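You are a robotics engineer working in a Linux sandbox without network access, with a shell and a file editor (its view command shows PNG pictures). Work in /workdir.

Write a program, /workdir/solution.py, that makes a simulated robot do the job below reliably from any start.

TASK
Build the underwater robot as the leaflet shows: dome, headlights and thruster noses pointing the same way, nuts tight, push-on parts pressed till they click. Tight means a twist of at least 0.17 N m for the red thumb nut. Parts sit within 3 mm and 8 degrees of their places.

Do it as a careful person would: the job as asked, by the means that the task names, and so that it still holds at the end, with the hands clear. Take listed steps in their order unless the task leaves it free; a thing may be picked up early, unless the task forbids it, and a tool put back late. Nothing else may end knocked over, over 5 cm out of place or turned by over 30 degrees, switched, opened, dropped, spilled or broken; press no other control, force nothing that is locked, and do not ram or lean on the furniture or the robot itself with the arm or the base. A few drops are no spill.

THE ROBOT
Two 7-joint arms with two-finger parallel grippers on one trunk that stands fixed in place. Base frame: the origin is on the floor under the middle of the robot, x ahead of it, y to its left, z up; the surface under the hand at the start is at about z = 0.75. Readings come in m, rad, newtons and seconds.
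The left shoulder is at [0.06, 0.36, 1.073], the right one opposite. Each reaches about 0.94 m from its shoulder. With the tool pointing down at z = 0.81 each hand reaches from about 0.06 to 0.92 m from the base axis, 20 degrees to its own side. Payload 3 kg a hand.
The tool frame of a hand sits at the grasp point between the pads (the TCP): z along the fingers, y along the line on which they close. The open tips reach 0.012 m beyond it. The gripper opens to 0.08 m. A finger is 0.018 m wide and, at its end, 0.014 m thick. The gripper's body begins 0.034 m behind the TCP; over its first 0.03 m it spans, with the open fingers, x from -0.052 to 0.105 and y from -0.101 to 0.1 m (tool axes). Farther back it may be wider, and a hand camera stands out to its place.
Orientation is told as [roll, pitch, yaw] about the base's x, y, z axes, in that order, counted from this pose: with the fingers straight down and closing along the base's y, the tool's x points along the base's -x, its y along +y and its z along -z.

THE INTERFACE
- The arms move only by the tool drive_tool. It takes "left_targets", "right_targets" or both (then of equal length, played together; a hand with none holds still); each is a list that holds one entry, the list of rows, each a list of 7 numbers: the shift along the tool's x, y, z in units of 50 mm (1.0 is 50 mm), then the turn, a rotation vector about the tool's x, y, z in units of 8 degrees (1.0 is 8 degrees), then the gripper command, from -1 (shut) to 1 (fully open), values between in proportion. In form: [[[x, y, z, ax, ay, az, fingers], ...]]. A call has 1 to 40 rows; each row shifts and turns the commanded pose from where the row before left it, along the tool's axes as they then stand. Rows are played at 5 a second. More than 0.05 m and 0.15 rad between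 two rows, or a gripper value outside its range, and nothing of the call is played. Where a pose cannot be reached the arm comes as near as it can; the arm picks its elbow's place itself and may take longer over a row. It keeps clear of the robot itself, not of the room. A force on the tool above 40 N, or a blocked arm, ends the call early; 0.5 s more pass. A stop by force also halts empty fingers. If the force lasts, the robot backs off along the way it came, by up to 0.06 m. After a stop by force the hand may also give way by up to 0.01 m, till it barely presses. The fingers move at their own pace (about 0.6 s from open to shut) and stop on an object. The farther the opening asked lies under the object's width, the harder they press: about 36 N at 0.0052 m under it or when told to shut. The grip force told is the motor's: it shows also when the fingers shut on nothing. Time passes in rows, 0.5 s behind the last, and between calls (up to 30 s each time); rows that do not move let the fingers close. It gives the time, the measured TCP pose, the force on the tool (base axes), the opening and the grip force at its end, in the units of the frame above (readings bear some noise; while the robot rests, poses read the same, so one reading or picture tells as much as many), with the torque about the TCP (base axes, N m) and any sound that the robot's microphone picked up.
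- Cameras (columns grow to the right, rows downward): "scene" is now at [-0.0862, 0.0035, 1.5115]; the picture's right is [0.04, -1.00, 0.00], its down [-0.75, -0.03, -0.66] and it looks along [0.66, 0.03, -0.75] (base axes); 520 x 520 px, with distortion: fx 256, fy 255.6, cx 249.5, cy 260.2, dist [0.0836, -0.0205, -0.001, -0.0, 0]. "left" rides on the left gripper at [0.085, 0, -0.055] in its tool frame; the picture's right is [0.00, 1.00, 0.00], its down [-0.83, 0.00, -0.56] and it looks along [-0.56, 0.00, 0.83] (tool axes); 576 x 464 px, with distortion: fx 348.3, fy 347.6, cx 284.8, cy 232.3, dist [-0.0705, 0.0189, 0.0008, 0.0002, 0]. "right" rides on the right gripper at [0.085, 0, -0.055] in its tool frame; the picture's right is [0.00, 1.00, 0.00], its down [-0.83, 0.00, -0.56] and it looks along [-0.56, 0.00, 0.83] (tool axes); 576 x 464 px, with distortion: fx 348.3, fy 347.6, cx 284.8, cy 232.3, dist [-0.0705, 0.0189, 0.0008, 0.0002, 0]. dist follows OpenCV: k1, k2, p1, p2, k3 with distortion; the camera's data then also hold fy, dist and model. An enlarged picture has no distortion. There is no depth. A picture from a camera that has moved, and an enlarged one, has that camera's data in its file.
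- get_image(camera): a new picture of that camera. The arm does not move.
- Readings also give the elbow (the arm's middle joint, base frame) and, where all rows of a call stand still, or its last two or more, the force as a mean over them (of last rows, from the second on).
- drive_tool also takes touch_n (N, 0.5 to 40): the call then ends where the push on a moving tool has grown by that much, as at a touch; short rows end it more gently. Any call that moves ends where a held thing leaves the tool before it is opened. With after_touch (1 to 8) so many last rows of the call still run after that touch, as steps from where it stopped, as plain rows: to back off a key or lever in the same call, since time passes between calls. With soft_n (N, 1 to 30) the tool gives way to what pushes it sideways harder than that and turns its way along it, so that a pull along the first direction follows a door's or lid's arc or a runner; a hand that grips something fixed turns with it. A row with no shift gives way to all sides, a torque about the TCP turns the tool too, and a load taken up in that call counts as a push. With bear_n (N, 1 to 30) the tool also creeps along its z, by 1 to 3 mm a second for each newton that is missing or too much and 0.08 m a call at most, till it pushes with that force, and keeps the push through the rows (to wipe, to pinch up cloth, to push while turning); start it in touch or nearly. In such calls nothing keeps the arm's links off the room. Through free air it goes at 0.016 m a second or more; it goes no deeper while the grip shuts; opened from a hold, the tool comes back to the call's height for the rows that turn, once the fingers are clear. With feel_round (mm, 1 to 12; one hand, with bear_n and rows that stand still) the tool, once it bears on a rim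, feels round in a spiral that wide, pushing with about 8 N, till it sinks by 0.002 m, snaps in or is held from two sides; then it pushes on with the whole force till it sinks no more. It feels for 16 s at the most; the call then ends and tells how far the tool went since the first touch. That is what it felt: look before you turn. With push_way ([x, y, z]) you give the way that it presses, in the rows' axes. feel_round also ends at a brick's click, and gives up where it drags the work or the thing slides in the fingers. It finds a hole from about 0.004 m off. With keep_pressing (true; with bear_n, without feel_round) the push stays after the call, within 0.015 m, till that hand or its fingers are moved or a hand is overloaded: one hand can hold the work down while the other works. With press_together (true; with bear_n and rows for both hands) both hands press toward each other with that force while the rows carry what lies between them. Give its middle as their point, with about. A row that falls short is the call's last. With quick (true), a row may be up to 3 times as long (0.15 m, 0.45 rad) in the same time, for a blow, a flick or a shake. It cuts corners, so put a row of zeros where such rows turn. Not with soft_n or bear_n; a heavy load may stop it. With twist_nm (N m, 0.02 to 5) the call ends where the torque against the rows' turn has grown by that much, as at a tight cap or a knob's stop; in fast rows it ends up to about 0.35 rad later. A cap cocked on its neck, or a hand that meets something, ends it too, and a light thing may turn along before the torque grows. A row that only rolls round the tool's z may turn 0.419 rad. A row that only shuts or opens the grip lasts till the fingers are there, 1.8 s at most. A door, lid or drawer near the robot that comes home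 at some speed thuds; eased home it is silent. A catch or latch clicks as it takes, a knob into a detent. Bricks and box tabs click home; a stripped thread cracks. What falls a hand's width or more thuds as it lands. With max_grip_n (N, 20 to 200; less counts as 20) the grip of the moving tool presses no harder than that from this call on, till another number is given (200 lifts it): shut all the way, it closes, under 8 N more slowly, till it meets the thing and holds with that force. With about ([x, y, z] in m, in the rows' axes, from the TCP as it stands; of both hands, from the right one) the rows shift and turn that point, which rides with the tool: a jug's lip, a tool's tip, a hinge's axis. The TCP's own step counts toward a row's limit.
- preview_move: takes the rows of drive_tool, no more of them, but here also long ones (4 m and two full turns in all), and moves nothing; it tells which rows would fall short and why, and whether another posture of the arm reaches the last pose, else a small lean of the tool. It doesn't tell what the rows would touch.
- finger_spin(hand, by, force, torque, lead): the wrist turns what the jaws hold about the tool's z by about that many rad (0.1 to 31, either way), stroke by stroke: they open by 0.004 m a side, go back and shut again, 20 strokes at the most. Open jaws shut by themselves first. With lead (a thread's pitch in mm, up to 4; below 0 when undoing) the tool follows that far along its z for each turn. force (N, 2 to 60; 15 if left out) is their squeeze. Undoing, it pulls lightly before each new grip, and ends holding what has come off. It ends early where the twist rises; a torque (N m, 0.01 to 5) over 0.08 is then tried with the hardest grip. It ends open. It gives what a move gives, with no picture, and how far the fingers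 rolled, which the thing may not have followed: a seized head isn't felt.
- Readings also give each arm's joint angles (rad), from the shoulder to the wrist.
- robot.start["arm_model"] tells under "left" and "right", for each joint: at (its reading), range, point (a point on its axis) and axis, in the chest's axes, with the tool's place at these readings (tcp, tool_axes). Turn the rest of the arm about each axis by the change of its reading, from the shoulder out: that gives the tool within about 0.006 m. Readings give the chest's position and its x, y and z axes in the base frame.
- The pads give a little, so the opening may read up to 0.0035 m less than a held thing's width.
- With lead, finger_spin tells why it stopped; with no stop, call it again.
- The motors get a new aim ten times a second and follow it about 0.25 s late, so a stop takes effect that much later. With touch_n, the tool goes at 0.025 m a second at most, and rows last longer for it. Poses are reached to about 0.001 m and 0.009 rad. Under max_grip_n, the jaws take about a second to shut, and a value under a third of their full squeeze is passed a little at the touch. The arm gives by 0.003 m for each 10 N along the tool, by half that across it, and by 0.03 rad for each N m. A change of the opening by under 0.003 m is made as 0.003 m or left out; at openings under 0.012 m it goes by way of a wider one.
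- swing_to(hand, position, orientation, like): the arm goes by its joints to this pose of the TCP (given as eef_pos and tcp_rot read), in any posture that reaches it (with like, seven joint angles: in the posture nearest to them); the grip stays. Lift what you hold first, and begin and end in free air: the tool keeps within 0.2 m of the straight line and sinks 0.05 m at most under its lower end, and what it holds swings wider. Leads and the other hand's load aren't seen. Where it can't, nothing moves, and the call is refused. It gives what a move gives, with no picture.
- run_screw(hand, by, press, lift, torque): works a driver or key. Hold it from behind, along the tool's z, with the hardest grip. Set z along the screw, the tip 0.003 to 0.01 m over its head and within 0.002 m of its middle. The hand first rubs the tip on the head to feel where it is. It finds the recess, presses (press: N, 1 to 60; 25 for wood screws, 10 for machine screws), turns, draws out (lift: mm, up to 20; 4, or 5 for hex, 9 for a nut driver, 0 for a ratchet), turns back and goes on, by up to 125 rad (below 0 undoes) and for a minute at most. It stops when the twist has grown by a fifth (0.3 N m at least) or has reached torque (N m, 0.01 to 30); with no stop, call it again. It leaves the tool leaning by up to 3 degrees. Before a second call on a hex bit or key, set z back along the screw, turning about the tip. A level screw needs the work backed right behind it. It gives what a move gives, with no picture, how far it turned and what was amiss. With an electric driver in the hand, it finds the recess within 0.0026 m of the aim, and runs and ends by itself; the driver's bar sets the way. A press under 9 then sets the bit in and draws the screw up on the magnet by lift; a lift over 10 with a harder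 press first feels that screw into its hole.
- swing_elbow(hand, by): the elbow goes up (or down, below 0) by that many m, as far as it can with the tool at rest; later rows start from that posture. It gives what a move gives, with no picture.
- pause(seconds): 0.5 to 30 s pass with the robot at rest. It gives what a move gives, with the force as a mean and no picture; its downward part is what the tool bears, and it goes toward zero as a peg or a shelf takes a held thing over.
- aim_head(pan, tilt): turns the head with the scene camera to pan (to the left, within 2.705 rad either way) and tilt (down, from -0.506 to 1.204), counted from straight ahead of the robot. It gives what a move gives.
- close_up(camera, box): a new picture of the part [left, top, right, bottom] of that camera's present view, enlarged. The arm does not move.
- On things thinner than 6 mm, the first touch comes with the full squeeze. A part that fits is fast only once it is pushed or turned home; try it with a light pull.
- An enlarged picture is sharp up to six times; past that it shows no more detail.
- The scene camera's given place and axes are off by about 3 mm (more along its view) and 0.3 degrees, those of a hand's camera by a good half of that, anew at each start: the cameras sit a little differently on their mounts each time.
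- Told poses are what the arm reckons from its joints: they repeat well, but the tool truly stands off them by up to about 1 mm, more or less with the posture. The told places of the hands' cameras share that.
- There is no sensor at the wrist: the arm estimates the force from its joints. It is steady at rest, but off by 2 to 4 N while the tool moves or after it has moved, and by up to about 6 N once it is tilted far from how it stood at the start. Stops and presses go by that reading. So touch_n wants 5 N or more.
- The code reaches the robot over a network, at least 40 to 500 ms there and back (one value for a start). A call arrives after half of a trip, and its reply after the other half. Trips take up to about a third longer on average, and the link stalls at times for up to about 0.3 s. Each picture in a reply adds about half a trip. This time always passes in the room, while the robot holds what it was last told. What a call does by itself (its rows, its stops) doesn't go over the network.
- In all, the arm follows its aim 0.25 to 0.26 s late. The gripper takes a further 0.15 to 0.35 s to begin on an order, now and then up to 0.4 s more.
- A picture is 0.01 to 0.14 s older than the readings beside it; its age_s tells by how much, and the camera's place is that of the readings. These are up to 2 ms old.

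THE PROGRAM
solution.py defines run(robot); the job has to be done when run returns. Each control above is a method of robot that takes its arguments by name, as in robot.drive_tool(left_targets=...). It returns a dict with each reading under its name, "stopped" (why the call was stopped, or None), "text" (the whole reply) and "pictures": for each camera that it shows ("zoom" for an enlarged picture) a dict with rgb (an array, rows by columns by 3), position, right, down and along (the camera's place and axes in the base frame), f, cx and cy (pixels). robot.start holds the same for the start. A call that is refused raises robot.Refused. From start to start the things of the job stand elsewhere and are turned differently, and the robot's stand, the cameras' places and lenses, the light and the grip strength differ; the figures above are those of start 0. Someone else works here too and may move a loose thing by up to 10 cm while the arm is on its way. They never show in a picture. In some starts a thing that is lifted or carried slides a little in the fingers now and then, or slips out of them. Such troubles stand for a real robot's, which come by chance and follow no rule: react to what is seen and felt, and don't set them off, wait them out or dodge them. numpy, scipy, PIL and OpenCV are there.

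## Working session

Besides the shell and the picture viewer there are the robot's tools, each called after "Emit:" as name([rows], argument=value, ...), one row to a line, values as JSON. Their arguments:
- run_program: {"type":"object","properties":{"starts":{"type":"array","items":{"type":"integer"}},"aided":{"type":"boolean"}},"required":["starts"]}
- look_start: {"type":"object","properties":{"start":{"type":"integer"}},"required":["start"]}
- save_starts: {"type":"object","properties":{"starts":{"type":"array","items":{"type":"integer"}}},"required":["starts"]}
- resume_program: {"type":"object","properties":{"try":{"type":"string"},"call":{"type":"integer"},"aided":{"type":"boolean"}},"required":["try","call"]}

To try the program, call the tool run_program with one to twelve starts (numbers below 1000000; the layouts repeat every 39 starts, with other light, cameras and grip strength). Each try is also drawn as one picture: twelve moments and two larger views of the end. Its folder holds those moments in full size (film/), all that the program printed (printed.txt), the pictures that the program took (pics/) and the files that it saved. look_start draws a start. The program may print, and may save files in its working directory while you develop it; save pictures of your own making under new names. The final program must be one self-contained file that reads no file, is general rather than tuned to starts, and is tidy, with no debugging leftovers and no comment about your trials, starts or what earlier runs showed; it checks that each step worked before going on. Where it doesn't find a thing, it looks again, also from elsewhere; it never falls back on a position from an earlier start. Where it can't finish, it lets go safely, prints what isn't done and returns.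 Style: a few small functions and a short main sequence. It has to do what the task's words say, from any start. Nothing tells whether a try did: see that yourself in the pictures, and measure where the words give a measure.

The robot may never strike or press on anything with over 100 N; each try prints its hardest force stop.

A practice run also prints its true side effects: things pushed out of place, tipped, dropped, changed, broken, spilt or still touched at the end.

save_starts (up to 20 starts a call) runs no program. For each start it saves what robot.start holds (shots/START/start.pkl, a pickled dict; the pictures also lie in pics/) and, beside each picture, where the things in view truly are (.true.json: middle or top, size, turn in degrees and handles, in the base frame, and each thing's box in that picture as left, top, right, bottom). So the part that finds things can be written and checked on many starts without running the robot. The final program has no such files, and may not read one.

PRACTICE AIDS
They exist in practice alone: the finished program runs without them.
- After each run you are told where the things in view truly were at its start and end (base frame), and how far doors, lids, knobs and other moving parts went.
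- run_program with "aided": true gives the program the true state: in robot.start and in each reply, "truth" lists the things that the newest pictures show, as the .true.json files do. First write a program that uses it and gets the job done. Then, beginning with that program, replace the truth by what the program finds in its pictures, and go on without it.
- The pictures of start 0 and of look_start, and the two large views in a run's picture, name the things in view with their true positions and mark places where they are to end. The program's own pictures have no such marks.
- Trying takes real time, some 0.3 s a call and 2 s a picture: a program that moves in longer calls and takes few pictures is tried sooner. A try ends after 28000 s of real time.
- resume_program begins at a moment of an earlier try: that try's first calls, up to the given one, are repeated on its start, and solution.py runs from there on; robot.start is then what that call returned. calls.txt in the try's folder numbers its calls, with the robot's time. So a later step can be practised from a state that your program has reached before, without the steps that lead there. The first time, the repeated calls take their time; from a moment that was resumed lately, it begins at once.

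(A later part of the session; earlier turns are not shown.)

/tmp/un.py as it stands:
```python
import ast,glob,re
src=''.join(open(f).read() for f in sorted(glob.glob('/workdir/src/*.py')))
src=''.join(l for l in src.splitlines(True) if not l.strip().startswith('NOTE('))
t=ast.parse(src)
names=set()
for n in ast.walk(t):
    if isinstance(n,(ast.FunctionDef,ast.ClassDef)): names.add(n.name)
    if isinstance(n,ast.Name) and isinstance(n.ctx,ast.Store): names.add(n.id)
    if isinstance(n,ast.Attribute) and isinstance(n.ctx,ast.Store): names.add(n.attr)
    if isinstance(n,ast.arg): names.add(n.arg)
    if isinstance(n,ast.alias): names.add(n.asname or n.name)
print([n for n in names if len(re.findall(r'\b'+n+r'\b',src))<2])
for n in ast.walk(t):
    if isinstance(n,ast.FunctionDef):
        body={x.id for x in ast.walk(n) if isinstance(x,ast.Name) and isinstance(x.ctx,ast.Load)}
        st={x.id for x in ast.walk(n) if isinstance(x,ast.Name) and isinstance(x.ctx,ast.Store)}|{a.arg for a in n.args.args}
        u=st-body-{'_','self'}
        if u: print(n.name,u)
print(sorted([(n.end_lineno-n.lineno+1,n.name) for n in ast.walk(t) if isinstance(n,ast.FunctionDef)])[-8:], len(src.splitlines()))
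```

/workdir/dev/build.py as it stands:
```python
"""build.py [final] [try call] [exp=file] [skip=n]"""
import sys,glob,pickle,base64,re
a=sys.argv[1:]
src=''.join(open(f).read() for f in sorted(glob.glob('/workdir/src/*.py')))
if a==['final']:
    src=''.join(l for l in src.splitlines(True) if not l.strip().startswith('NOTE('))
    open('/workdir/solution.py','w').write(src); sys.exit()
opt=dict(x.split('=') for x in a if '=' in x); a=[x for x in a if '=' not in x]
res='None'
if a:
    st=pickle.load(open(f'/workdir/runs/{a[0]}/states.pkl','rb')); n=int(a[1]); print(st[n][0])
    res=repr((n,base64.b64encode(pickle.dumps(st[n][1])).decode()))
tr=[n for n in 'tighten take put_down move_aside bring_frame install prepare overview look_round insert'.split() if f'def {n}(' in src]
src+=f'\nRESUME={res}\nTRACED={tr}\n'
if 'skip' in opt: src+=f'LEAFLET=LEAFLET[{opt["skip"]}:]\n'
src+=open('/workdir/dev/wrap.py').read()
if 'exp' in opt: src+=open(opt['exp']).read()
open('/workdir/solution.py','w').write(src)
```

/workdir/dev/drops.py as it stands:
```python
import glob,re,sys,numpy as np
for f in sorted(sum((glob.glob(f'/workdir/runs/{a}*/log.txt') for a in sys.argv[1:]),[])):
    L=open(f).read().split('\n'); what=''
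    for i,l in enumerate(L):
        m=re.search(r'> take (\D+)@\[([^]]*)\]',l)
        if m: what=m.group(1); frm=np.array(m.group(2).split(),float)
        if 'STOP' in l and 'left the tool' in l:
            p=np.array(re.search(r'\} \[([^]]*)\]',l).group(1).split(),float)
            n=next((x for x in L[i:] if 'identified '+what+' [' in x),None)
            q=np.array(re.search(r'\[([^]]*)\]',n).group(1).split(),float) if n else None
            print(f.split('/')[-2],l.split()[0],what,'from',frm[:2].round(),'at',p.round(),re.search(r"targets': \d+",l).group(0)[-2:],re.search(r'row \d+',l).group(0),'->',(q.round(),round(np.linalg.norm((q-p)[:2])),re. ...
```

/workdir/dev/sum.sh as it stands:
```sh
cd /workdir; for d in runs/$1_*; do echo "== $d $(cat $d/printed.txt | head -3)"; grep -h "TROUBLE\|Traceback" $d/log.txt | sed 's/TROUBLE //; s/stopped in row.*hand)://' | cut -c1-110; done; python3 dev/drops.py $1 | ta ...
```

```bash
cd /workdir; bash dev/sum.sh 037; grep -H "identified" runs/037_*/log.txt | sed 's/runs.037_//; s/.log.txt//' | cut -c1-130
```

```text
== runs/037_start118 
#62 196s the propeller guard was not between the fingers
#127 378s the right arm was stopped on its way:  the held thing left the tool; the commanded pose is now the m
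#272 846s the right arm was stopped on its way:  the held thing left the tool; the commanded pose is now the m
== runs/037_start120 
#233 640s the right arm was stopped on its way:  the held thing left the tool; the commanded pose is now the m
#330 968s the right arm was stopped on its way:  the held thing left the tool; the commanded pose is now the m
== runs/037_start121 
#119 376s the right arm was stopped on its way:  the held thing left the tool; the commanded pose is now the m
#392 1168s the right arm was stopped on its way:  the held thing left the tool; the commanded pose is now the 
#396 1174s the battery pack has slipped out
#975 2709s the left arm was stopped on its way:  the held thing left the tool; the commanded pose is now the m
#979 2714s the float has slipped out
== runs/037_start122 
#71 235s the propeller guard stands otherwise than it seemed
#302 725s the right arm was stopped on its way:  the held thing left the tool; the commanded pose is now the m
#333 847s the left arm was stopped on its way:  the held thing left the tool; the commanded pose is now the me
#635 1810s the right arm was stopped on its way:  the held thing left the tool; the commanded pose is now the 
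== runs/037_start124 
#107 308s a ballast weight is not where it was
== runs/037_start21 
#141 389s the right arm was stopped on its way:  the held thing left the tool; the commanded pose is now the m
#311 773s the left arm was stopped on its way:  the held thing left the tool; the commanded pose is now the me
== runs/037_start54 
== runs/037_start60 
#39 159s a thruster is not where it was
== runs/037_start65 
== runs/037_start68 
== runs/037_start80 
#94 307s the left arm was stopped on its way:  the held thing left the tool; the commanded pose is now the mea
#205 625s the right arm was stopped on its way:  the held thing left the tool; the commanded pose is now the m
== runs/037_start92 
#312 748s the right arm was stopped on its way:  the held thing left the tool; the commanded pose is now the m
#316 754s the pressure hull has slipped out
#348 882s the right arm was stopped on its way:  the held thing left the tool; the commanded pose is now the m
#352 890s the pressure hull has slipped out
037_start118 #127 thruster from [669.  10.] at [669.   6. 887.] 26 row 4 -> (array([658.,  46., 761.]), 41, 'lean 89')
037_start118 #272 ballast weight from [775. -67.] at [774. -68. 845.] 40 row 4 -> (array([774., -67., 749.]), 1, 'lean 0')
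037_start120 #233 thruster from [ 671. -385.] at [ 672. -386.  855.] 35 row 4 -> (array([ 657., -377.,  756.]), 17, 'lean 70')
037_start120 #330 thruster from [ 690. -420.] at [ 666. -282.  856.] 37 row 11 -> (array([ 672., -316.,  747.]), 35, 'lean 0')
037_start121 #119 thruster from [ 778. -166.] at [ 655. -317.  857.] 20 row 14 -> (array([ 678., -268.,  757.]), 54, 'lean 70')
037_start121 #392 battery pack from [ 905. -293.] at [ 824. -356.  836.] 12 row 9 -> (array([ 826., -304.,  763.]), 52, 'lean 89')
037_start121 #975 float from [699. 542.] at [653. 387. 835.] 37 row 15 -> (array([637., 400., 747.]), 21, 'lean 0')
037_start122 #302 thruster from [ 627. -296.] at [614.  78. 833.] 29 row 29 -> (array([607.,  67., 783.]), 13, 'lean 91')
037_start122 #333 thruster from [607.  67.] at [609.  69. 882.] 38 row 6 -> (array([631., 151., 755.]), 85, 'lean 68')
037_start122 #635 propeller from [ 689. -302.] at [ 648. -158.  870.] 25 row 14 -> (array([ 653., -181.,  749.]), 23, 'lean 0')
037_start21 #141 ballast weight from [ 828. -164.] at [ 789. -119.  842.] 37 row 11 -> (array([ 770., -103.,  749.]), 25, 'lean 0')
037_start21 #311 thruster from [ 603. -111.] at [ 601. -112.  881.] 23 row 4 -> (array([604., -97., 758.]), 15, 'lean 68')
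037_start80 #94 ballast weight from [721. -55.] at [718. -54. 845.] 17 row 4 -> (array([721., -53., 747.]), 3, 'lean 0')
037_start80 #205 battery pack from [ 792. -327.] at [642. 126. 883.] 34 row 30 -> (array([649., 108., 772.]), 20, 'lean 0')
037_start92 #312 pressure hull from [ 819. -272.] at [ 816. -256.  854.] 28 row 5 -> (array([ 858., -251.,  774.]), 42, 'lean 90')
037_start92 #348 pressure hull from [ 858. -251.] at [ 816. -301.  848.] 26 row 11 -> (array([ 936., -236.,  774.]), 137, 'lean 90')
start118:#88 273s identified propeller guard [648.29 172.26 747.96] lean 0.59 match 0.80 edges 0.93
start118:#151 447s identified thruster [658.17 45.94 760.83] lean 89.76 match 0.79 edges 0.85
start118:#192 581s identified thruster [677.94 -432.05 761.16] lean 90.79 match 0.83 edges 0.88
start118:#231 708s identified thruster [670.29 -435.67 748.11] lean 0.03 match 0.77 edges 0.93
start118:#297 919s identified ballast weight [773.65 -67.18 749.00] lean 0.46 match 0.90 edges 0.79
start120:#258 726s identified thruster [656.63 -377.31 755.52] lean 70.60 match 0.76 edges 0.81
start120:#297 872s identified thruster [689.78 -419.73 747.78] lean 2.38 match 0.79 edges 0.87
start120:#355 1053s identified thruster [671.90 -315.73 747.47] lean 0.82 match 0.76 edges 0.86
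start121:#144 452s identified thruster [677.64 -268.39 756.51] lean 70.20 match 0.78 edges 0.82
start121:#153 504s identified propeller [679.26 -243.57 763.21] lean 112.92 match 0.84 edges 0.77
start121:#191 632s identified thruster [654.49 -432.47 750.14] lean 0.73 match 0.81 edges 0.86
start121:#230 761s identified propeller [606.77 -284.57 763.19] lean 114.43 match 0.87 edges 0.79
start121:#269 891s identified propeller [602.10 -301.50 750.99] lean 0.73 match 0.89 edges 0.73
start121:#421 1243s identified battery pack [825.95 -303.74 763.45] lean 89.04 match 0.82 edges 0.88
start121:#430 1296s identified headlight [813.68 -271.09 750.12] lean 1.97 match 0.54 edges 0.85
start121:#469 1426s identified battery pack [747.55 -445.02 763.29] lean 88.68 match 0.90 edges 0.88
start121:#508 1555s identified battery pack [747.23 -444.57 749.94] lean 0.16 match 0.85 edges 0.87
start121:#1005 2791s identified float [636.70 400.16 747.04] lean 0.12 match 0.97 edges 0.98
start122:#326 802s identified thruster [607.49 67.48 783.34] lean 91.15 match 0.61 edges 0.94
start122:#359 932s identified thruster [630.90 151.03 754.87] lean 68.87 match 0.75 edges 0.89
start122:#398 1075s identified thruster [674.43 569.53 748.44] lean 0.47 match 0.76 edges 0.92
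start122:#660 1884s identified propeller [652.84 -180.97 748.65] lean 0.48 match 0.88 edges 0.79
start124:#131 382s identified ballast weight [713.67 14.68 748.84] lean 0.38 match 0.94 edges 0.78
start21:#166 463s identified headlight [559.65 -283.46 748.38] lean 0.36 match 0.69 edges 0.91
start21:#175 515s identified ballast weight [770.02 -102.75 749.00] lean 0.53 match 0.94 edges 0.85
start21:#338 854s identified thruster [603.61 -97.47 758.18] lean 68.26 match 0.79 edges 0.93
start21:#380 998s identified thruster [606.40 -124.99 747.88] lean 0.86 match 0.82 edges 0.92
start60:#64 232s identified thruster [682.78 -20.08 747.54] lean 1.06 match 0.82 edges 0.94
start80:#121 396s identified ballast weight [721.46 -52.71 747.44] lean 0.05 match 0.93 edges 0.77
start80:#229 708s identified battery pack [649.14 107.60 772.26] lean 0.11 match 0.51 edges 0.85
start92:#341 834s identified pressure hull [857.68 -250.76 774.13] lean 90.29 match 0.86 edges 0.89
start92:#378 971s identified pressure hull [936.38 -236.39 774.22] lean 90.10 match 0.81 edges 0.89
start92:#416 1110s identified pressure hull [698.59 -356.98 748.93] lean 0.24 match 0.87 edges 0.91
```

```bash
cd /workdir && awk 'length>120 && $0 !~ /NOTE\(/' src/*.py; python3 /tmp/un.py; python3 dev/build.py final && grep -n "NOTE\|open(\|pickle\|truth" solution.py; python3 -c "import solution"; cp solution.py /tmp/final_v9.py; diff /tmp/final_v8.py solution.py; ls runs | sed 's/.*_start//' | sort -un | tr '\n' ' '; ls shots | tr '\n' ' '
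```

```text
[]
[(20, 'achieve'), (21, 'edge_offsets'), (23, 'install'), (23, 'prepare'), (23, 'tighten'), (27, 'fit_edges'), (28, '__init__'), (28, 'match_colours')] 1584
286c286
<             [((0, 0, 30.3), 47, 0, -63, 63, -100, 100)])
---
>             [((x, 0, 30.3), 47, 0, -63, 63, -90, 90, -110, 110, 180) for x in (0, 24, -25)])
665,666c665,666
<     step, sector = np.pi / (24 if kind is DECK else 8), 2 * np.pi / (kind.sides or 99)
<     for lean in np.array({DECK: [0, 1], WEIGHT: [0, 3, 4]}.get(kind, range(9))) * step:
---
>     step, sector = np.pi / (16 if kind is DECK else 8), 2 * np.pi / (kind.sides or 99)
>     for lean in np.array({DECK: [0, 1, 2, 3], WEIGHT: [0, 3, 4]}.get(kind, range(9))) * step:
685a686,701
> def look_alikes(kind, T):
>     """T, and T turned by quarters about each of the part's axes."""
>     turns = [np.zeros(3)] + [axis * quarters * np.pi / 2 for axis, quarters in product(np.eye(3), (1, 2, 3))]
>     return [T @ pose(kind.model.centre, turn) @ pose(-kind.model.centre) for turn in turns]
> 
> 
> def best_fit(views, maps, kind, guesses, others):
>     """Fits a part freely from each guess; returns the best fit's colour match, share of edges and pose."""
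>     fits, reaches = [], np.r_[kind.model.radius / 8, 5 * MM, REACHES]
>     for T in guesses:
>         T, edges = fit_edges(views, kind.model, T, others, TUMBLED, reaches=reaches)
>         fits.append(((2 * edges - 1).sum(), Fit(match_all(views, maps, kind, T), edges.mean(), T)))
>     most = max(max(confirmed for confirmed, _ in fits), 1)
>     return max(fits, key=lambda entry: entry[0] / most + entry[1].score)[1]
> 
> 
688c704
<     maps, fits = [colours_at(view, kind, others, spot[2]) for view in views], []
---
>     maps = [colours_at(view, kind, others, spot[2]) for view in views]
690,695c706,708
<     reaches = np.r_[kind.model.radius / 8, 5 * MM, REACHES]
<     for _, T in guesses[:40]:
<         T, edges = fit_edges(views, kind.model, T, others, TUMBLED, reaches=reaches)
<         fits.append((match_all(views, maps, kind, T), (2 * edges - 1).sum(), edges.mean(), T))
<     most = max(max(fit[1] for fit in fits), 1)
<     match, _, edges, T = max(fits, key=lambda fit: fit[0] + fit[1] / most)
---
>     T = best_fit(views, maps, kind, [T for _, T in guesses[:40]], others).T
>     maps = [colours_at(view, kind, others, apply(T, kind.model.centre)[2]) for view in views]
>     match, edges, T = best_fit(views, maps, kind, look_alikes(kind, T), others)
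1149,1151c1162
<     T = find_upright(bench, views, thing.kind) if thing.seat is None or thing.kind is DECK else None
<     if T is None and thing.seat is not None:
<         T = find_anyhow(bench, views, thing)
---
>     T = find_upright(bench, views, thing.kind) if thing.seat is None else find_anyhow(bench, views, thing)
1155a1167,1172
> def frame_is_covered(bench):
>     """Whether the deck may have come down askew on the frame, which it then hides."""
>     deck = bench.the(DECK)
>     return deck.seat is not None and deck.fallen and apart(deck.T, raised(bench.the(FRAME).T, 0.1)) < 0.2
> 
> 
1161c1178,1179
<         check_frame(bench, views)
---
>         if not frame_is_covered(bench):
>             check_frame(bench, views)
0 1 2 3 4 5 7 8 9 10 12 14 15 17 19 20 21 22 23 24 25 26 27 28 29 39 40 41 42 45 46 47 48 49 50 51 52 54 55 56 57 58 60 65 68 79 80 81 83 84 85 86 87 88 89 90 91 92 93 94 95 96 97 117 118 119 120 121 122 123 124 125 126 0 1 10 11 12 13 14 15 16 17 18 19 2 3 4 5 6 7 8 9 
```

Emit:
run_program(starts=[30,31,32,33,34,35,36,37,38,216,301,458])

```text
start 30: the program ran to its end; ended at 1578 s after 716 calls; force stops 1, the hardest at 40 N; side effects: none; picture: runs/038_start30/film.png
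truly, at the start (base frame, m): vehicle frame middle [0.824, 0.082, 0.794], turned -100.0 degrees; pressure hull middle [0.876, -0.179, 0.779], turned -86.0 degrees; vehicle deck middle [0.817, 0.351, 0.767], turned -96.0 degrees; ballast weight middle [0.678, -0.034, 0.764], turned -110.0 degrees; ballast weight middle [0.784, -0.153, 0.764], turned -57.0 degrees; battery pack middle [0.765, -0.266, 0.768], turned -72.0 degrees; thruster middle [0.76, -0.083, 0.774], turned -116.0 degrees; headlight middle [0.709, -0.248, 0.769], turned -86.0 degrees; red thumb nut middle [0.599, -0.09, 0.757], turned -63.0 degrees; propeller middle [0.567, -0.176, 0.759], turned -90.0 degrees; propeller guard middle [0.618, 0.152, 0.764], turned -91.0 degrees; float middle [0.689, 0.223, 0.766], turned -92.0 degrees; float middle [0.6, 0.279, 0.766], turned -118.0 degrees; thruster middle [0.729, -0.196, 0.774], turned -90.0 degrees; headlight middle [0.809, -0.354, 0.769], turned -78.0 degrees; red thumb nut middle [0.703, -0.081, 0.757], turned -79.0 degrees
truly, at the end (base frame, m): vehicle frame middle [0.654, 0.015, 0.794], turned -91.0 degrees; pressure hull middle [0.654, -0.011, 0.792], turned -91.0 degrees; vehicle deck middle [0.653, 0.016, 0.843], turned -91.0 degrees; ballast weight middle [0.609, -0.006, 0.778], turned -13.0 degrees; headlight middle [0.698, -0.063, 0.783], turned -91.0 degrees; red thumb nut middle [0.704, 0.042, 0.838], turned -94.0 degrees; propeller guard middle [0.698, -0.007, 0.845], turned -91.0 degrees; float middle [0.696, -0.065, 0.847], turned -91.0 degrees; float middle [0.699, 0.095, 0.847], turned -1.0 degrees; thruster middle [0.609, 0.088, 0.789], turned -91.0 degrees; headlight middle [0.608, -0.062, 0.783], turned -91.0 degrees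; red thumb nut middle [0.604, 0.044, 0.838], turned -41.0 degrees; propeller middle [0.608, -0.008, 0.844], turned -93.0 degrees; propeller guard middle [0.608, -0.006, 0.845], turned -150.0 degrees; float middle [0.611, 0.096, 0.847], turned -1.0 degrees; float middle [0.608, -0.064, 0.847], turned -91.0 degrees

start 31: the program ran to its end; ended at 2166 s after 863 calls; force stops 0; side effects: none; picture: runs/038_start31/film.png
truly, at the start (base frame, m): vehicle frame middle [0.788, 0.079, 0.794], turned -81.0 degrees; pressure hull middle [0.86, -0.147, 0.779], turned -100.0 degrees; vehicle deck middle [0.807, 0.376, 0.767], turned -89.0 degrees; ballast weight middle [0.665, -0.016, 0.764], turned -61.0 degrees; ballast weight middle [0.776, -0.099, 0.764], turned -91.0 degrees; battery pack middle [0.891, -0.287, 0.768], turned -92.0 degrees; thruster middle [0.723, -0.127, 0.774], turned -88.0 degrees; headlight middle [0.83, -0.273, 0.769], turned -112.0 degrees; red thumb nut middle [0.6, -0.063, 0.757], turned -118.0 degrees; propeller middle [0.704, -0.251, 0.759], turned -90.0 degrees; propeller guard middle [0.607, 0.178, 0.764], turned -95.0 degrees; float middle [0.665, 0.248, 0.766], turned -103.0 degrees; float middle [0.596, 0.289, 0.766], turned -97.0 degrees; thruster middle [0.738, -0.182, 0.774], turned -105.0 degrees; headlight middle [0.762, -0.345, 0.769], turned -88.0 degrees; red thumb nut middle [0.617, -0.125, 0.757], turned -121.0 degrees
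truly, at the end (base frame, m): vehicle frame middle [0.643, 0.039, 0.794], turned -89.0 degrees; pressure hull middle [0.643, 0.013, 0.792], turned -89.0 degrees; vehicle deck middle [0.644, 0.039, 0.843], turned -89.0 degrees; ballast weight middle [0.598, 0.016, 0.778], turned -43.0 degrees; thruster middle [0.597, 0.112, 0.789], turned -89.0 degrees; headlight middle [0.598, -0.038, 0.783], turned -90.0 degrees; red thumb nut middle [0.692, 0.068, 0.838], turned -113.0 degrees; propeller middle [0.601, 0.018, 0.844], turned 32.0 degrees; propeller guard middle [0.599, 0.016, 0.845], turned -30.0 degrees; float middle [0.599, 0.118, 0.847], turned 1.0 degrees; float middle [0.687, 0.119, 0.847], turned -89.0 degrees; headlight middle [0.688, -0.038, 0.783], turned -89.0 degrees; red thumb nut middle [0.592, 0.067, 0.838], turned -106.0 degrees; propeller guard middle [0.689, 0.017, 0.845], turned -34.0 degrees; float middle [0.601, -0.042, 0.847], turned -90.0 degrees; float middle [0.689, -0.041, 0.847], turned -179.0 degrees

start 32: the program ran to its end; ended at 1549 s after 660 calls; force stops 0; side effects: none; picture: runs/038_start32/film.png
truly, at the start (base frame, m): vehicle frame middle [0.774, 0.083, 0.794], turned -103.0 degrees; pressure hull middle [0.868, -0.163, 0.779], turned -97.0 degrees; vehicle deck middle [0.816, 0.368, 0.767], turned -94.0 degrees; ballast weight middle [0.794, -0.09, 0.764], turned -99.0 degrees; ballast weight middle [0.806, -0.142, 0.764], turned -91.0 degrees; battery pack middle [0.799, -0.27, 0.768], turned -88.0 degrees; thruster middle [0.592, -0.042, 0.774], turned -53.0 degrees; headlight middle [0.705, -0.177, 0.769], turned -93.0 degrees; red thumb nut middle [0.656, -0.079, 0.757], turned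 -98.0 degrees; propeller middle [0.626, -0.203, 0.759], turned -90.0 degrees; propeller guard middle [0.619, 0.182, 0.764], turned -81.0 degrees; float middle [0.692, 0.249, 0.766], turned -79.0 degrees; float middle [0.589, 0.292, 0.766], turned -116.0 degrees; thruster middle [0.734, -0.126, 0.774], turned -103.0 degrees; headlight middle [0.715, -0.279, 0.769], turned -122.0 degrees; red thumb nut middle [0.609, -0.156, 0.757], turned -71.0 degrees
truly, at the end (base frame, m): vehicle frame middle [0.641, 0.039, 0.794], turned -91.0 degrees; pressure hull middle [0.641, 0.013, 0.792], turned -91.0 degrees; vehicle deck middle [0.642, 0.038, 0.843], turned -91.0 degrees; ballast weight middle [0.597, 0.018, 0.778], turned -32.0 degrees; headlight middle [0.595, -0.038, 0.783], turned -91.0 degrees; red thumb nut middle [0.592, 0.068, 0.838], turned -81.0 degrees; propeller guard middle [0.686, 0.015, 0.845], turned -91.0 degrees; float middle [0.684, -0.043, 0.847], turned -91.0 degrees; float middle [0.599, 0.119, 0.847], turned -1.0 degrees; thruster middle [0.598, 0.112, 0.789], turned -91.0 degrees; headlight middle [0.685, -0.04, 0.783], turned -91.0 degrees; red thumb nut middle [0.692, 0.066, 0.838], turned -130.0 degrees; propeller middle [0.596, 0.014, 0.844], turned -92.0 degrees; propeller guard middle [0.596, 0.017, 0.845], turned -150.0 degrees; float middle [0.687, 0.117, 0.847], turned -91.0 degrees; float middle [0.596, -0.041, 0.847], turned 179.0 degrees

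start 33: the program ran to its end; ended at 1566 s after 663 calls; force stops 0; side effects: none; picture: runs/038_start33/film.png
truly, at the start (base frame, m): vehicle frame middle [0.809, 0.108, 0.794], turned -90.0 degrees; pressure hull middle [0.925, -0.198, 0.779], turned -61.0 degrees; vehicle deck middle [0.818, 0.352, 0.767], turned -95.0 degrees; ballast weight middle [0.674, 0.019, 0.764], turned -80.0 degrees; ballast weight middle [0.805, -0.113, 0.764], turned -114.0 degrees; battery pack middle [0.774, -0.318, 0.768], turned -72.0 degrees; thruster middle [0.724, -0.082, 0.774], turned -70.0 degrees; headlight middle [0.716, -0.227, 0.769], turned -88.0 degrees; red thumb nut middle [0.659, -0.082, 0.757], turned -78.0 degrees; propeller middle [0.742, -0.175, 0.759], turned -65.0 degrees; propeller guard middle [0.597, 0.164, 0.764], turned -89.0 degrees; float middle [0.699, 0.237, 0.766], turned -82.0 degrees; float middle [0.68, 0.337, 0.766], turned -91.0 degrees; thruster middle [0.58, -0.15, 0.774], turned -76.0 degrees; headlight middle [0.716, -0.318, 0.769], turned -92.0 degrees; red thumb nut middle [0.778, -0.044, 0.757], turned -93.0 degrees
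truly, at the end (base frame, m): vehicle frame middle [0.621, 0.058, 0.794], turned -89.0 degrees; vehicle deck middle [0.621, 0.059, 0.843], turned -89.0 degrees; ballast weight middle [0.576, 0.035, 0.778], turned -84.0 degrees; headlight middle [0.667, -0.018, 0.783], turned -89.0 degrees; red thumb nut middle [0.67, 0.087, 0.838], turned -132.0 degrees; propeller middle [0.576, 0.033, 0.844], turned -90.0 degrees; propeller guard middle [0.576, 0.036, 0.845], turned -148.0 degrees; float middle [0.666, -0.021, 0.847], turned -90.0 degrees; float middle [0.578, -0.022, 0.847], turned -180.0 degrees; thruster middle [0.575, 0.13, 0.789], turned -89.0 degrees; headlight middle [0.577, -0.019, 0.783], turned -90.0 degrees; red thumb nut middle [0.57, 0.086, 0.838], turned -135.0 degrees; propeller middle [0.666, 0.034, 0.844], turned -90.0 degrees; propeller guard middle [0.666, 0.037, 0.845], turned -90.0 degrees; float middle [0.576, 0.138, 0.847], turned -89.0 degrees; float middle [0.664, 0.139, 0.847], turned -90.0 degrees

start 34: the program ran to its end; ended at 1752 s after 717 calls; force stops 0; side effects: none; picture: runs/038_start34/film.png
truly, at the start (base frame, m): vehicle frame middle [0.8, 0.072, 0.794], turned -114.0 degrees; pressure hull middle [0.872, -0.222, 0.779], turned -92.0 degrees; vehicle deck middle [0.83, 0.361, 0.767], turned -90.0 degrees; ballast weight middle [0.82, -0.087, 0.764], turned -84.0 degrees; ballast weight middle [0.767, -0.088, 0.764], turned -77.0 degrees; battery pack middle [0.803, -0.311, 0.768], turned -77.0 degrees; thruster middle [0.604, 0.01, 0.774], turned -101.0 degrees; headlight middle [0.588, -0.166, 0.769], turned -87.0 degrees; red thumb nut middle [0.776, -0.166, 0.757], turned -94.0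 degrees; propeller middle [0.641, -0.218, 0.759], turned -123.0 degrees; propeller guard middle [0.588, 0.151, 0.764], turned -90.0 degrees; float middle [0.709, 0.26, 0.766], turned -93.0 degrees; float middle [0.599, 0.249, 0.766], turned -114.0 degrees; thruster middle [0.718, -0.136, 0.774], turned -87.0 degrees; headlight middle [0.728, -0.265, 0.769], turned -96.0 degrees; red thumb nut middle [0.565, -0.094, 0.757], turned -89.0 degrees
truly, at the end (base frame, m): vehicle frame middle [0.643, 0.04, 0.794], turned -90.0 degrees; pressure hull middle [0.643, 0.013, 0.792], turned -90.0 degrees; vehicle deck middle [0.643, 0.039, 0.843], turned -90.0 degrees; ballast weight middle [0.598, 0.018, 0.778], turned 7.0 degrees; thruster middle [0.598, 0.112, 0.789], turned -91.0 degrees; headlight middle [0.688, -0.038, 0.783], turned -91.0 degrees; red thumb nut middle [0.693, 0.067, 0.838], turned -144.0 degrees; propeller guard middle [0.687, 0.017, 0.845], turned -32.0 degrees; float middle [0.686, -0.041, 0.847], turned -90.0 degrees; float middle [0.598, -0.041, 0.847], turned -90.0 degrees; headlight middle [0.598, -0.038, 0.783], turned -90.0 degrees; red thumb nut middle [0.593, 0.068, 0.838], turned -53.0 degrees; propeller middle [0.6, 0.019, 0.844], turned 29.0 degrees; propeller guard middle [0.597, 0.017, 0.845], turned -150.0 degrees; float middle [0.687, 0.119, 0.847], turned -90.0 degrees; float middle [0.599, 0.119, 0.847], turned 0.0 degrees

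start 35: the program ran to its end; ended at 1696 s after 662 calls; force stops 0; side effects: none; picture: runs/038_start35/film.png
truly, at the start (base frame, m): vehicle frame middle [0.765, 0.055, 0.794], turned -91.0 degrees; pressure hull middle [0.852, -0.179, 0.779], turned -88.0 degrees; vehicle deck middle [0.928, 0.34, 0.767], turned -73.0 degrees; ballast weight middle [0.784, -0.088, 0.764], turned -79.0 degrees; ballast weight middle [0.772, -0.134, 0.764], turned -81.0 degrees; battery pack middle [0.857, -0.315, 0.768], turned -64.0 degrees; thruster middle [0.72, -0.103, 0.774], turned -112.0 degrees; headlight middle [0.787, -0.293, 0.769], turned -117.0 degrees; red thumb nut middle [0.577, -0.063, 0.757], turned -54.0 degrees; propeller middle [0.599, -0.225, 0.759], turned -87.0 degrees; propeller guard middle [0.775, 0.244, 0.764], turned -65.0 degrees; float middle [0.692, 0.224, 0.766], turned -88.0 degrees; float middle [0.601, 0.259, 0.766], turned -106.0 degrees; thruster middle [0.711, -0.164, 0.774], turned -72.0 degrees; headlight middle [0.682, -0.342, 0.769], turned -101.0 degrees; red thumb nut middle [0.623, -0.118, 0.757], turned -106.0 degrees
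truly, at the end (base frame, m): vehicle frame middle [0.623, 0.058, 0.794], turned -90.0 degrees; vehicle deck middle [0.623, 0.057, 0.843], turned -90.0 degrees; ballast weight middle [0.578, 0.036, 0.778], turned -171.0 degrees; thruster middle [0.577, 0.131, 0.789], turned -89.0 degrees; headlight middle [0.668, -0.018, 0.783], turned -88.0 degrees; red thumb nut middle [0.672, 0.087, 0.838], turned -75.0 degrees; propeller middle [0.579, 0.033, 0.844], turned -82.0 degrees; propeller guard middle [0.668, 0.036, 0.845], turned -30.0 degrees; float middle [0.667, 0.138, 0.847], turned 0.0 degrees; float middle [0.579, 0.137, 0.847], turned 0.0 degrees; headlight middle [0.578, -0.019, 0.783], turned -89.0 degrees; red thumb nut middle [0.572, 0.086, 0.838], turned -105.0 degrees; propeller guard middle [0.578, 0.035, 0.845], turned -88.0 degrees; float middle [0.579, -0.023, 0.847], turned -180.0 degrees; float middle [0.667, -0.022, 0.847], turned 180.0 degrees; beacon middle [0.623, 0.137, 0.855], turned -46.0 degrees

start 36: the program ran to its end; ended at 2261 s after 883 calls; force stops 0; side effects: none; picture: runs/038_start36/film.png
truly, at the start (base frame, m): vehicle frame middle [0.796, 0.061, 0.794], turned -85.0 degrees; pressure hull middle [0.85, -0.167, 0.779], turned -91.0 degrees; vehicle deck middle [0.855, 0.389, 0.767], turned -90.0 degrees; ballast weight middle [0.683, 0.012, 0.764], turned -82.0 degrees; ballast weight middle [0.793, -0.163, 0.764], turned -77.0 degrees; battery pack middle [0.822, -0.321, 0.768], turned -98.0 degrees; thruster middle [0.614, 0.003, 0.774], turned -97.0 degrees; headlight middle [0.702, -0.236, 0.769], turned -71.0 degrees; red thumb nut middle [0.689, -0.092, 0.757], turned -120.0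 degrees; propeller middle [0.644, -0.167, 0.759], turned -65.0 degrees; propeller guard middle [0.65, 0.158, 0.764], turned -72.0 degrees; float middle [0.695, 0.242, 0.766], turned -95.0 degrees; float middle [0.678, 0.319, 0.766], turned -53.0 degrees; thruster middle [0.709, -0.146, 0.774], turned -102.0 degrees; headlight middle [0.634, -0.337, 0.769], turned -101.0 degrees; red thumb nut middle [0.63, -0.047, 0.757], turned -93.0 degrees
truly, at the end (base frame, m): vehicle frame middle [0.65, 0.019, 0.794], turned -89.0 degrees; pressure hull middle [0.65, -0.008, 0.792], turned -89.0 degrees; vehicle deck middle [0.65, 0.019, 0.843], turned -89.0 degrees; ballast weight middle [0.605, -0.003, 0.778], turned -16.0 degrees; headlight middle [0.606, -0.059, 0.783], turned -89.0 degrees; red thumb nut middle [0.699, 0.048, 0.838], turned -139.0 degrees; propeller middle [0.605, -0.006, 0.844], turned -91.0 degrees; propeller guard middle [0.605, -0.004, 0.845], turned 152.0 degrees; float middle [0.696, -0.06, 0.847], turned -88.0 degrees; float middle [0.692, 0.1, 0.847], turned -89.0 degrees; thruster middle [0.603, 0.091, 0.789], turned -90.0 degrees; headlight middle [0.696, -0.058, 0.783], turned -89.0 degrees; red thumb nut middle [0.599, 0.046, 0.838], turned -141.0 degrees; propeller guard middle [0.695, -0.002, 0.845], turned -149.0 degrees; float middle [0.604, 0.098, 0.847], turned -88.0 degrees; float middle [0.608, -0.062, 0.847], turned -179.0 degrees

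start 37: the program ran to its end; ended at 1670 s after 685 calls; force stops 0; side effects: none; picture: runs/038_start37/film.png
truly, at the start (base frame, m): vehicle frame middle [0.805, 0.073, 0.794], turned -104.0 degrees; pressure hull middle [0.869, -0.157, 0.779], turned -99.0 degrees; vehicle deck middle [0.812, 0.37, 0.767], turned -88.0 degrees; ballast weight middle [0.666, 0.01, 0.764], turned -80.0 degrees; ballast weight middle [0.766, -0.145, 0.764], turned -99.0 degrees; battery pack middle [0.895, -0.303, 0.768], turned -110.0 degrees; thruster middle [0.719, -0.127, 0.774], turned -91.0 degrees; headlight middle [0.601, -0.2, 0.769], turned -62.0 degrees; red thumb nut middle [0.645, -0.068, 0.757], turned -64.0 degrees; propeller middle [0.656, -0.144, 0.759], turned -87.0 degrees; propeller guard middle [0.614, 0.149, 0.764], turned -104.0 degrees; float middle [0.61, 0.232, 0.766], turned -85.0 degrees; float middle [0.668, 0.334, 0.766], turned -101.0 degrees; thruster middle [0.713, -0.185, 0.774], turned -90.0 degrees; headlight middle [0.729, -0.278, 0.769], turned -106.0 degrees; red thumb nut middle [0.593, -0.078, 0.757], turned -100.0 degrees
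truly, at the end (base frame, m): vehicle frame middle [0.644, 0.037, 0.794], turned -91.0 degrees; pressure hull middle [0.644, 0.011, 0.792], turned -91.0 degrees; vehicle deck middle [0.644, 0.038, 0.843], turned -91.0 degrees; ballast weight middle [0.599, 0.016, 0.778], turned -55.0 degrees; headlight middle [0.598, -0.039, 0.783], turned -92.0 degrees; red thumb nut middle [0.695, 0.064, 0.838], turned -102.0 degrees; propeller guard middle [0.688, 0.015, 0.845], turned -32.0 degrees; float middle [0.687, -0.043, 0.847], turned -91.0 degrees; float middle [0.689, 0.117, 0.847], turned -91.0 degrees; thruster middle [0.6, 0.111, 0.789], turned -92.0 degrees; headlight middle [0.687, -0.041, 0.783], turned -91.0 degrees; red thumb nut middle [0.595, 0.066, 0.838], turned -74.0 degrees; propeller middle [0.598, 0.014, 0.844], turned -91.0 degrees; propeller guard middle [0.598, 0.016, 0.845], turned -91.0 degrees; float middle [0.599, -0.042, 0.847], turned -90.0 degrees; float middle [0.601, 0.118, 0.847], turned 0.0 degrees

start 38: the program ran to its end; ended at 1712 s after 719 calls; force stops 0; side effects: none; picture: runs/038_start38/film.png
truly, at the start (base frame, m): vehicle frame middle [0.814, 0.08, 0.794], turned -72.0 degrees; pressure hull middle [0.857, -0.206, 0.779], turned -91.0 degrees; vehicle deck middle [0.823, 0.353, 0.767], turned -88.0 degrees; ballast weight middle [0.834, -0.103, 0.764], turned -64.0 degrees; ballast weight middle [0.776, -0.102, 0.764], turned -95.0 degrees; battery pack middle [0.843, -0.32, 0.768], turned -109.0 degrees; thruster middle [0.775, -0.162, 0.774], turned -64.0 degrees; headlight middle [0.779, -0.277, 0.769], turned -94.0 degrees; red thumb nut middle [0.684, -0.096, 0.757], turned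 -95.0 degrees; propeller middle [0.611, -0.197, 0.759], turned -105.0 degrees; propeller guard middle [0.658, 0.166, 0.764], turned -56.0 degrees; float middle [0.679, 0.248, 0.766], turned -96.0 degrees; float middle [0.686, 0.315, 0.766], turned -82.0 degrees; thruster middle [0.705, -0.175, 0.774], turned -98.0 degrees; headlight middle [0.644, -0.32, 0.769], turned -120.0 degrees; red thumb nut middle [0.602, -0.091, 0.757], turned -71.0 degrees
truly, at the end (base frame, m): vehicle frame middle [0.671, -0.006, 0.794], turned -90.0 degrees; pressure hull middle [0.672, -0.033, 0.792], turned -90.0 degrees; vehicle deck middle [0.671, -0.006, 0.843], turned -90.0 degrees; ballast weight middle [0.626, -0.028, 0.778], turned 26.0 degrees; headlight middle [0.626, -0.083, 0.783], turned -91.0 degrees; red thumb nut middle [0.621, 0.023, 0.838], turned -43.0 degrees; propeller guard middle [0.626, -0.028, 0.845], turned -90.0 degrees; float middle [0.715, 0.074, 0.847], turned -90.0 degrees; float middle [0.715, -0.086, 0.847], turned -91.0 degrees; thruster middle [0.627, 0.067, 0.789], turned -90.0 degrees; headlight middle [0.716, -0.083, 0.783], turned -90.0 degrees; red thumb nut middle [0.721, 0.022, 0.838], turned -41.0 degrees; propeller middle [0.626, -0.031, 0.844], turned -91.0 degrees; propeller guard middle [0.716, -0.028, 0.845], turned -90.0 degrees; float middle [0.627, -0.086, 0.847], turned -90.0 degrees; float middle [0.627, 0.074, 0.847], turned -90.0 degrees

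start 216: the program ran to its end; ended at 1694 s after 690 calls; force stops 0; side effects: none; picture: runs/038_start216/film.png
truly, at the start (base frame, m): vehicle frame middle [0.815, 0.063, 0.794], turned -99.0 degrees; pressure hull middle [0.903, -0.156, 0.779], turned -89.0 degrees; vehicle deck middle [0.862, 0.373, 0.767], turned -73.0 degrees; ballast weight middle [0.828, -0.1, 0.764], turned -76.0 degrees; ballast weight middle [0.827, -0.164, 0.764], turned -64.0 degrees; battery pack middle [0.818, -0.308, 0.768], turned -98.0 degrees; thruster middle [0.616, -0.036, 0.774], turned -91.0 degrees; headlight middle [0.761, -0.156, 0.769], turned -118.0 degrees; red thumb nut middle [0.596, 0.013, 0.757], turned -58.0 degrees; propeller middle [0.676, -0.22, 0.759], turned -108.0 degrees; propeller guard middle [0.665, 0.157, 0.764], turned -73.0 degrees; float middle [0.713, 0.233, 0.766], turned -93.0 degrees; float middle [0.596, 0.262, 0.766], turned -94.0 degrees; thruster middle [0.602, -0.117, 0.774], turned -99.0 degrees; headlight middle [0.606, -0.22, 0.769], turned -87.0 degrees; red thumb nut middle [0.691, -0.094, 0.757], turned -89.0 degrees
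truly, at the end (base frame, m): vehicle frame middle [0.641, 0.036, 0.794], turned -90.0 degrees; pressure hull middle [0.641, 0.009, 0.792], turned -90.0 degrees; vehicle deck middle [0.641, 0.035, 0.843], turned -90.0 degrees; ballast weight middle [0.597, 0.014, 0.778], turned -32.0 degrees; headlight middle [0.596, -0.041, 0.783], turned -90.0 degrees; red thumb nut middle [0.591, 0.064, 0.838], turned -72.0 degrees; propeller middle [0.686, 0.011, 0.844], turned -90.0 degrees; propeller guard middle [0.686, 0.013, 0.845], turned -90.0 degrees; float middle [0.685, -0.045, 0.847], turned -90.0 degrees; float middle [0.597, -0.045, 0.847], turned -180.0 degrees; thruster middle [0.596, 0.109, 0.789], turned -91.0 degrees; headlight middle [0.686, -0.042, 0.783], turned -90.0 degrees; red thumb nut middle [0.691, 0.064, 0.838], turned -105.0 degrees; propeller middle [0.596, 0.011, 0.844], turned -91.0 degrees; propeller guard middle [0.596, 0.013, 0.845], turned -149.0 degrees; float middle [0.685, 0.115, 0.847], turned -90.0 degrees

start 301: the program ran to its end; ended at 1812 s after 718 calls; force stops 0; side effects: none; picture: runs/038_start301/film.png
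truly, at the start (base frame, m): vehicle frame middle [0.805, 0.068, 0.794], turned -97.0 degrees; pressure hull middle [0.918, -0.189, 0.779], turned -98.0 degrees; vehicle deck middle [0.843, 0.334, 0.767], turned -103.0 degrees; ballast weight middle [0.667, -0.018, 0.764], turned -96.0 degrees; ballast weight middle [0.767, -0.111, 0.764], turned -110.0 degrees; battery pack middle [0.779, -0.266, 0.768], turned -70.0 degrees; thruster middle [0.596, 0.014, 0.774], turned -78.0 degrees; headlight middle [0.706, -0.256, 0.769], turned -118.0 degrees; red thumb nut middle [0.604, -0.063, 0.757], turned -68.0 degrees; propeller middle [0.585, -0.217, 0.759], turned -106.0 degrees; propeller guard middle [0.638, 0.149, 0.764], turned -80.0 degrees; float middle [0.613, 0.229, 0.766], turned -64.0 degrees; float middle [0.628, 0.331, 0.766], turned -88.0 degrees; thruster middle [0.713, -0.104, 0.774], turned -98.0 degrees; headlight middle [0.716, -0.206, 0.769], turned -84.0 degrees; red thumb nut middle [0.585, -0.118, 0.757], turned -73.0 degrees
truly, at the end (base frame, m): vehicle frame middle [0.645, 0.038, 0.794], turned -91.0 degrees; pressure hull middle [0.646, 0.011, 0.792], turned -91.0 degrees; vehicle deck middle [0.646, 0.037, 0.843], turned -91.0 degrees; ballast weight middle [0.601, 0.016, 0.778], turned -156.0 degrees; thruster middle [0.602, 0.111, 0.789], turned -91.0 degrees; headlight middle [0.689, -0.041, 0.783], turned -91.0 degrees; red thumb nut middle [0.696, 0.065, 0.838], turned -79.0 degrees; propeller guard middle [0.691, 0.014, 0.845], turned -91.0 degrees; float middle [0.604, 0.117, 0.847], turned -1.0 degrees; float middle [0.689, -0.044, 0.847], turned -91.0 degrees; headlight middle [0.599, -0.039, 0.783], turned -92.0 degrees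; red thumb nut middle [0.596, 0.067, 0.838], turned -85.0 degrees; propeller middle [0.601, 0.013, 0.844], turned -94.0 degrees; propeller guard middle [0.601, 0.015, 0.845], turned -150.0 degrees; float middle [0.601, -0.043, 0.847], turned 179.0 degrees; float middle [0.692, 0.116, 0.847], turned -1.0 degrees

start 458: the program ran to its end; ended at 1836 s after 680 calls; force stops 0; side effects: none; picture: runs/038_start458/film.png
truly, at the start (base frame, m): vehicle frame middle [0.803, 0.087, 0.794], turned -92.0 degrees; pressure hull middle [0.854, -0.161, 0.779], turned -79.0 degrees; vehicle deck middle [0.869, 0.377, 0.767], turned -84.0 degrees; ballast weight middle [0.787, -0.078, 0.764], turned -97.0 degrees; ballast weight middle [0.774, -0.133, 0.764], turned -82.0 degrees; battery pack middle [0.821, -0.321, 0.768], turned -94.0 degrees; thruster middle [0.675, -0.028, 0.774], turned -57.0 degrees; headlight middle [0.59, -0.175, 0.769], turned -111.0 degrees; red thumb nut middle [0.739, -0.08, 0.757], turned -64.0 degrees; propeller middle [0.65, -0.138, 0.759], turned -96.0 degrees; propeller guard middle [0.654, 0.15, 0.764], turned -105.0 degrees; float middle [0.65, 0.232, 0.766], turned -53.0 degrees; float middle [0.718, 0.33, 0.766], turned -67.0 degrees; thruster middle [0.716, -0.151, 0.774], turned -84.0 degrees; headlight middle [0.714, -0.216, 0.769], turned -114.0 degrees; red thumb nut middle [0.59, -0.1, 0.757], turned -95.0 degrees
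truly, at the end (base frame, m): vehicle frame middle [0.637, 0.038, 0.794], turned -91.0 degrees; pressure hull middle [0.638, 0.011, 0.792], turned -91.0 degrees; vehicle deck middle [0.637, 0.038, 0.843], turned -91.0 degrees; ballast weight middle [0.592, 0.017, 0.778], turned -6.0 degrees; headlight middle [0.681, -0.04, 0.783], turned -91.0 degrees; red thumb nut middle [0.588, 0.067, 0.838], turned -78.0 degrees; propeller middle [0.592, 0.014, 0.844], turned -91.0 degrees; propeller guard middle [0.682, 0.015, 0.845], turned -91.0 degrees; float middle [0.595, 0.118, 0.847], turned 89.0 degrees; float middle [0.592, -0.042, 0.847], turned 179.0 degrees; thruster middle [0.593, 0.111, 0.789], turned -91.0 degrees; headlight middle [0.591, -0.039, 0.783], turned -91.0 degrees; red thumb nut middle [0.688, 0.066, 0.838], turned -108.0 degrees; propeller guard middle [0.592, 0.016, 0.845], turned -91.0 degrees; float middle [0.683, 0.117, 0.847], turned -91.0 degrees; float middle [0.68, -0.043, 0.847], turned 179.0 degrees
```

```bash
cd /workdir; cmp solution.py /tmp/final_v9.py && echo same; wc -l solution.py; ls runs | grep '^038'; for d in runs/038_start*; do echo "== $d: $(wc -l < $d/calls.txt) calls; printed: $(wc -c < $d/printed.txt) bytes"; done; ls runs/038_start31; head -20 runs/038_start31/calls.txt; cat /tmp/sheet.py
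```

```text
same
1584 solution.py
038_start216
038_start30
038_start301
038_start31
038_start32
038_start33
038_start34
038_start35
038_start36
038_start37
038_start38
038_start458
== runs/038_start216: 690 calls; printed: 0 bytes
== runs/038_start30: 716 calls; printed: 0 bytes
== runs/038_start301: 718 calls; printed: 0 bytes
== runs/038_start31: 863 calls; printed: 0 bytes
== runs/038_start32: 660 calls; printed: 0 bytes
== runs/038_start33: 663 calls; printed: 0 bytes
== runs/038_start34: 717 calls; printed: 0 bytes
== runs/038_start35: 662 calls; printed: 0 bytes
== runs/038_start36: 883 calls; printed: 0 bytes
== runs/038_start37: 685 calls; printed: 0 bytes
== runs/038_start38: 719 calls; printed: 0 bytes
== runs/038_start458: 680 calls; printed: 0 bytes
calls.txt
film
film.png
pics
printed.txt
solution.py
1 3.1 s drive_tool
2 4.0 s swing_to
3 11.0 s drive_tool
4 12.3 s pause
5 12.4 s get_image
6 15.2 s drive_tool
7 16.4 s pause
8 16.6 s get_image
9 23.9 s drive_tool
10 25.1 s swing_to
11 32.2 s drive_tool
12 33.4 s pause
13 33.6 s get_image
14 36.2 s drive_tool
15 37.4 s pause
16 37.6 s get_image
17 74.7 s drive_tool
18 75.8 s swing_to
19 79.4 s drive_tool
20 80.6 s pause
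import sys,glob,cv2,numpy as np,os
d,a,b,out=sys.argv[1],int(sys.argv[2]),int(sys.argv[3]),sys.argv[4]
fs=[f for f in sorted(glob.glob(f'/workdir/runs/{d}/pics/*.png')) if a<=int(os.path.basename(f).split('_')[0])<=b]
w=int(sys.argv[5]) if len(sys.argv)>5 else 288
ims=[]
for f in fs:
    im=cv2.resize(cv2.imread(f),(w,int(w*464/576)),interpolation=cv2.INTER_AREA)
    cv2.putText(im,os.path.basename(f)[:-4],(3,14),0,0.5,(0,255,255),2); ims.append(im)
n=max(1,1728//w)
while len(ims)%n: ims.append(np.zeros_like(ims[0]))
cv2.imwrite(out,np.vstack([np.hstack(ims[i:i+n]) for i in range(0,len(ims),n)])); print(len(fs))
```

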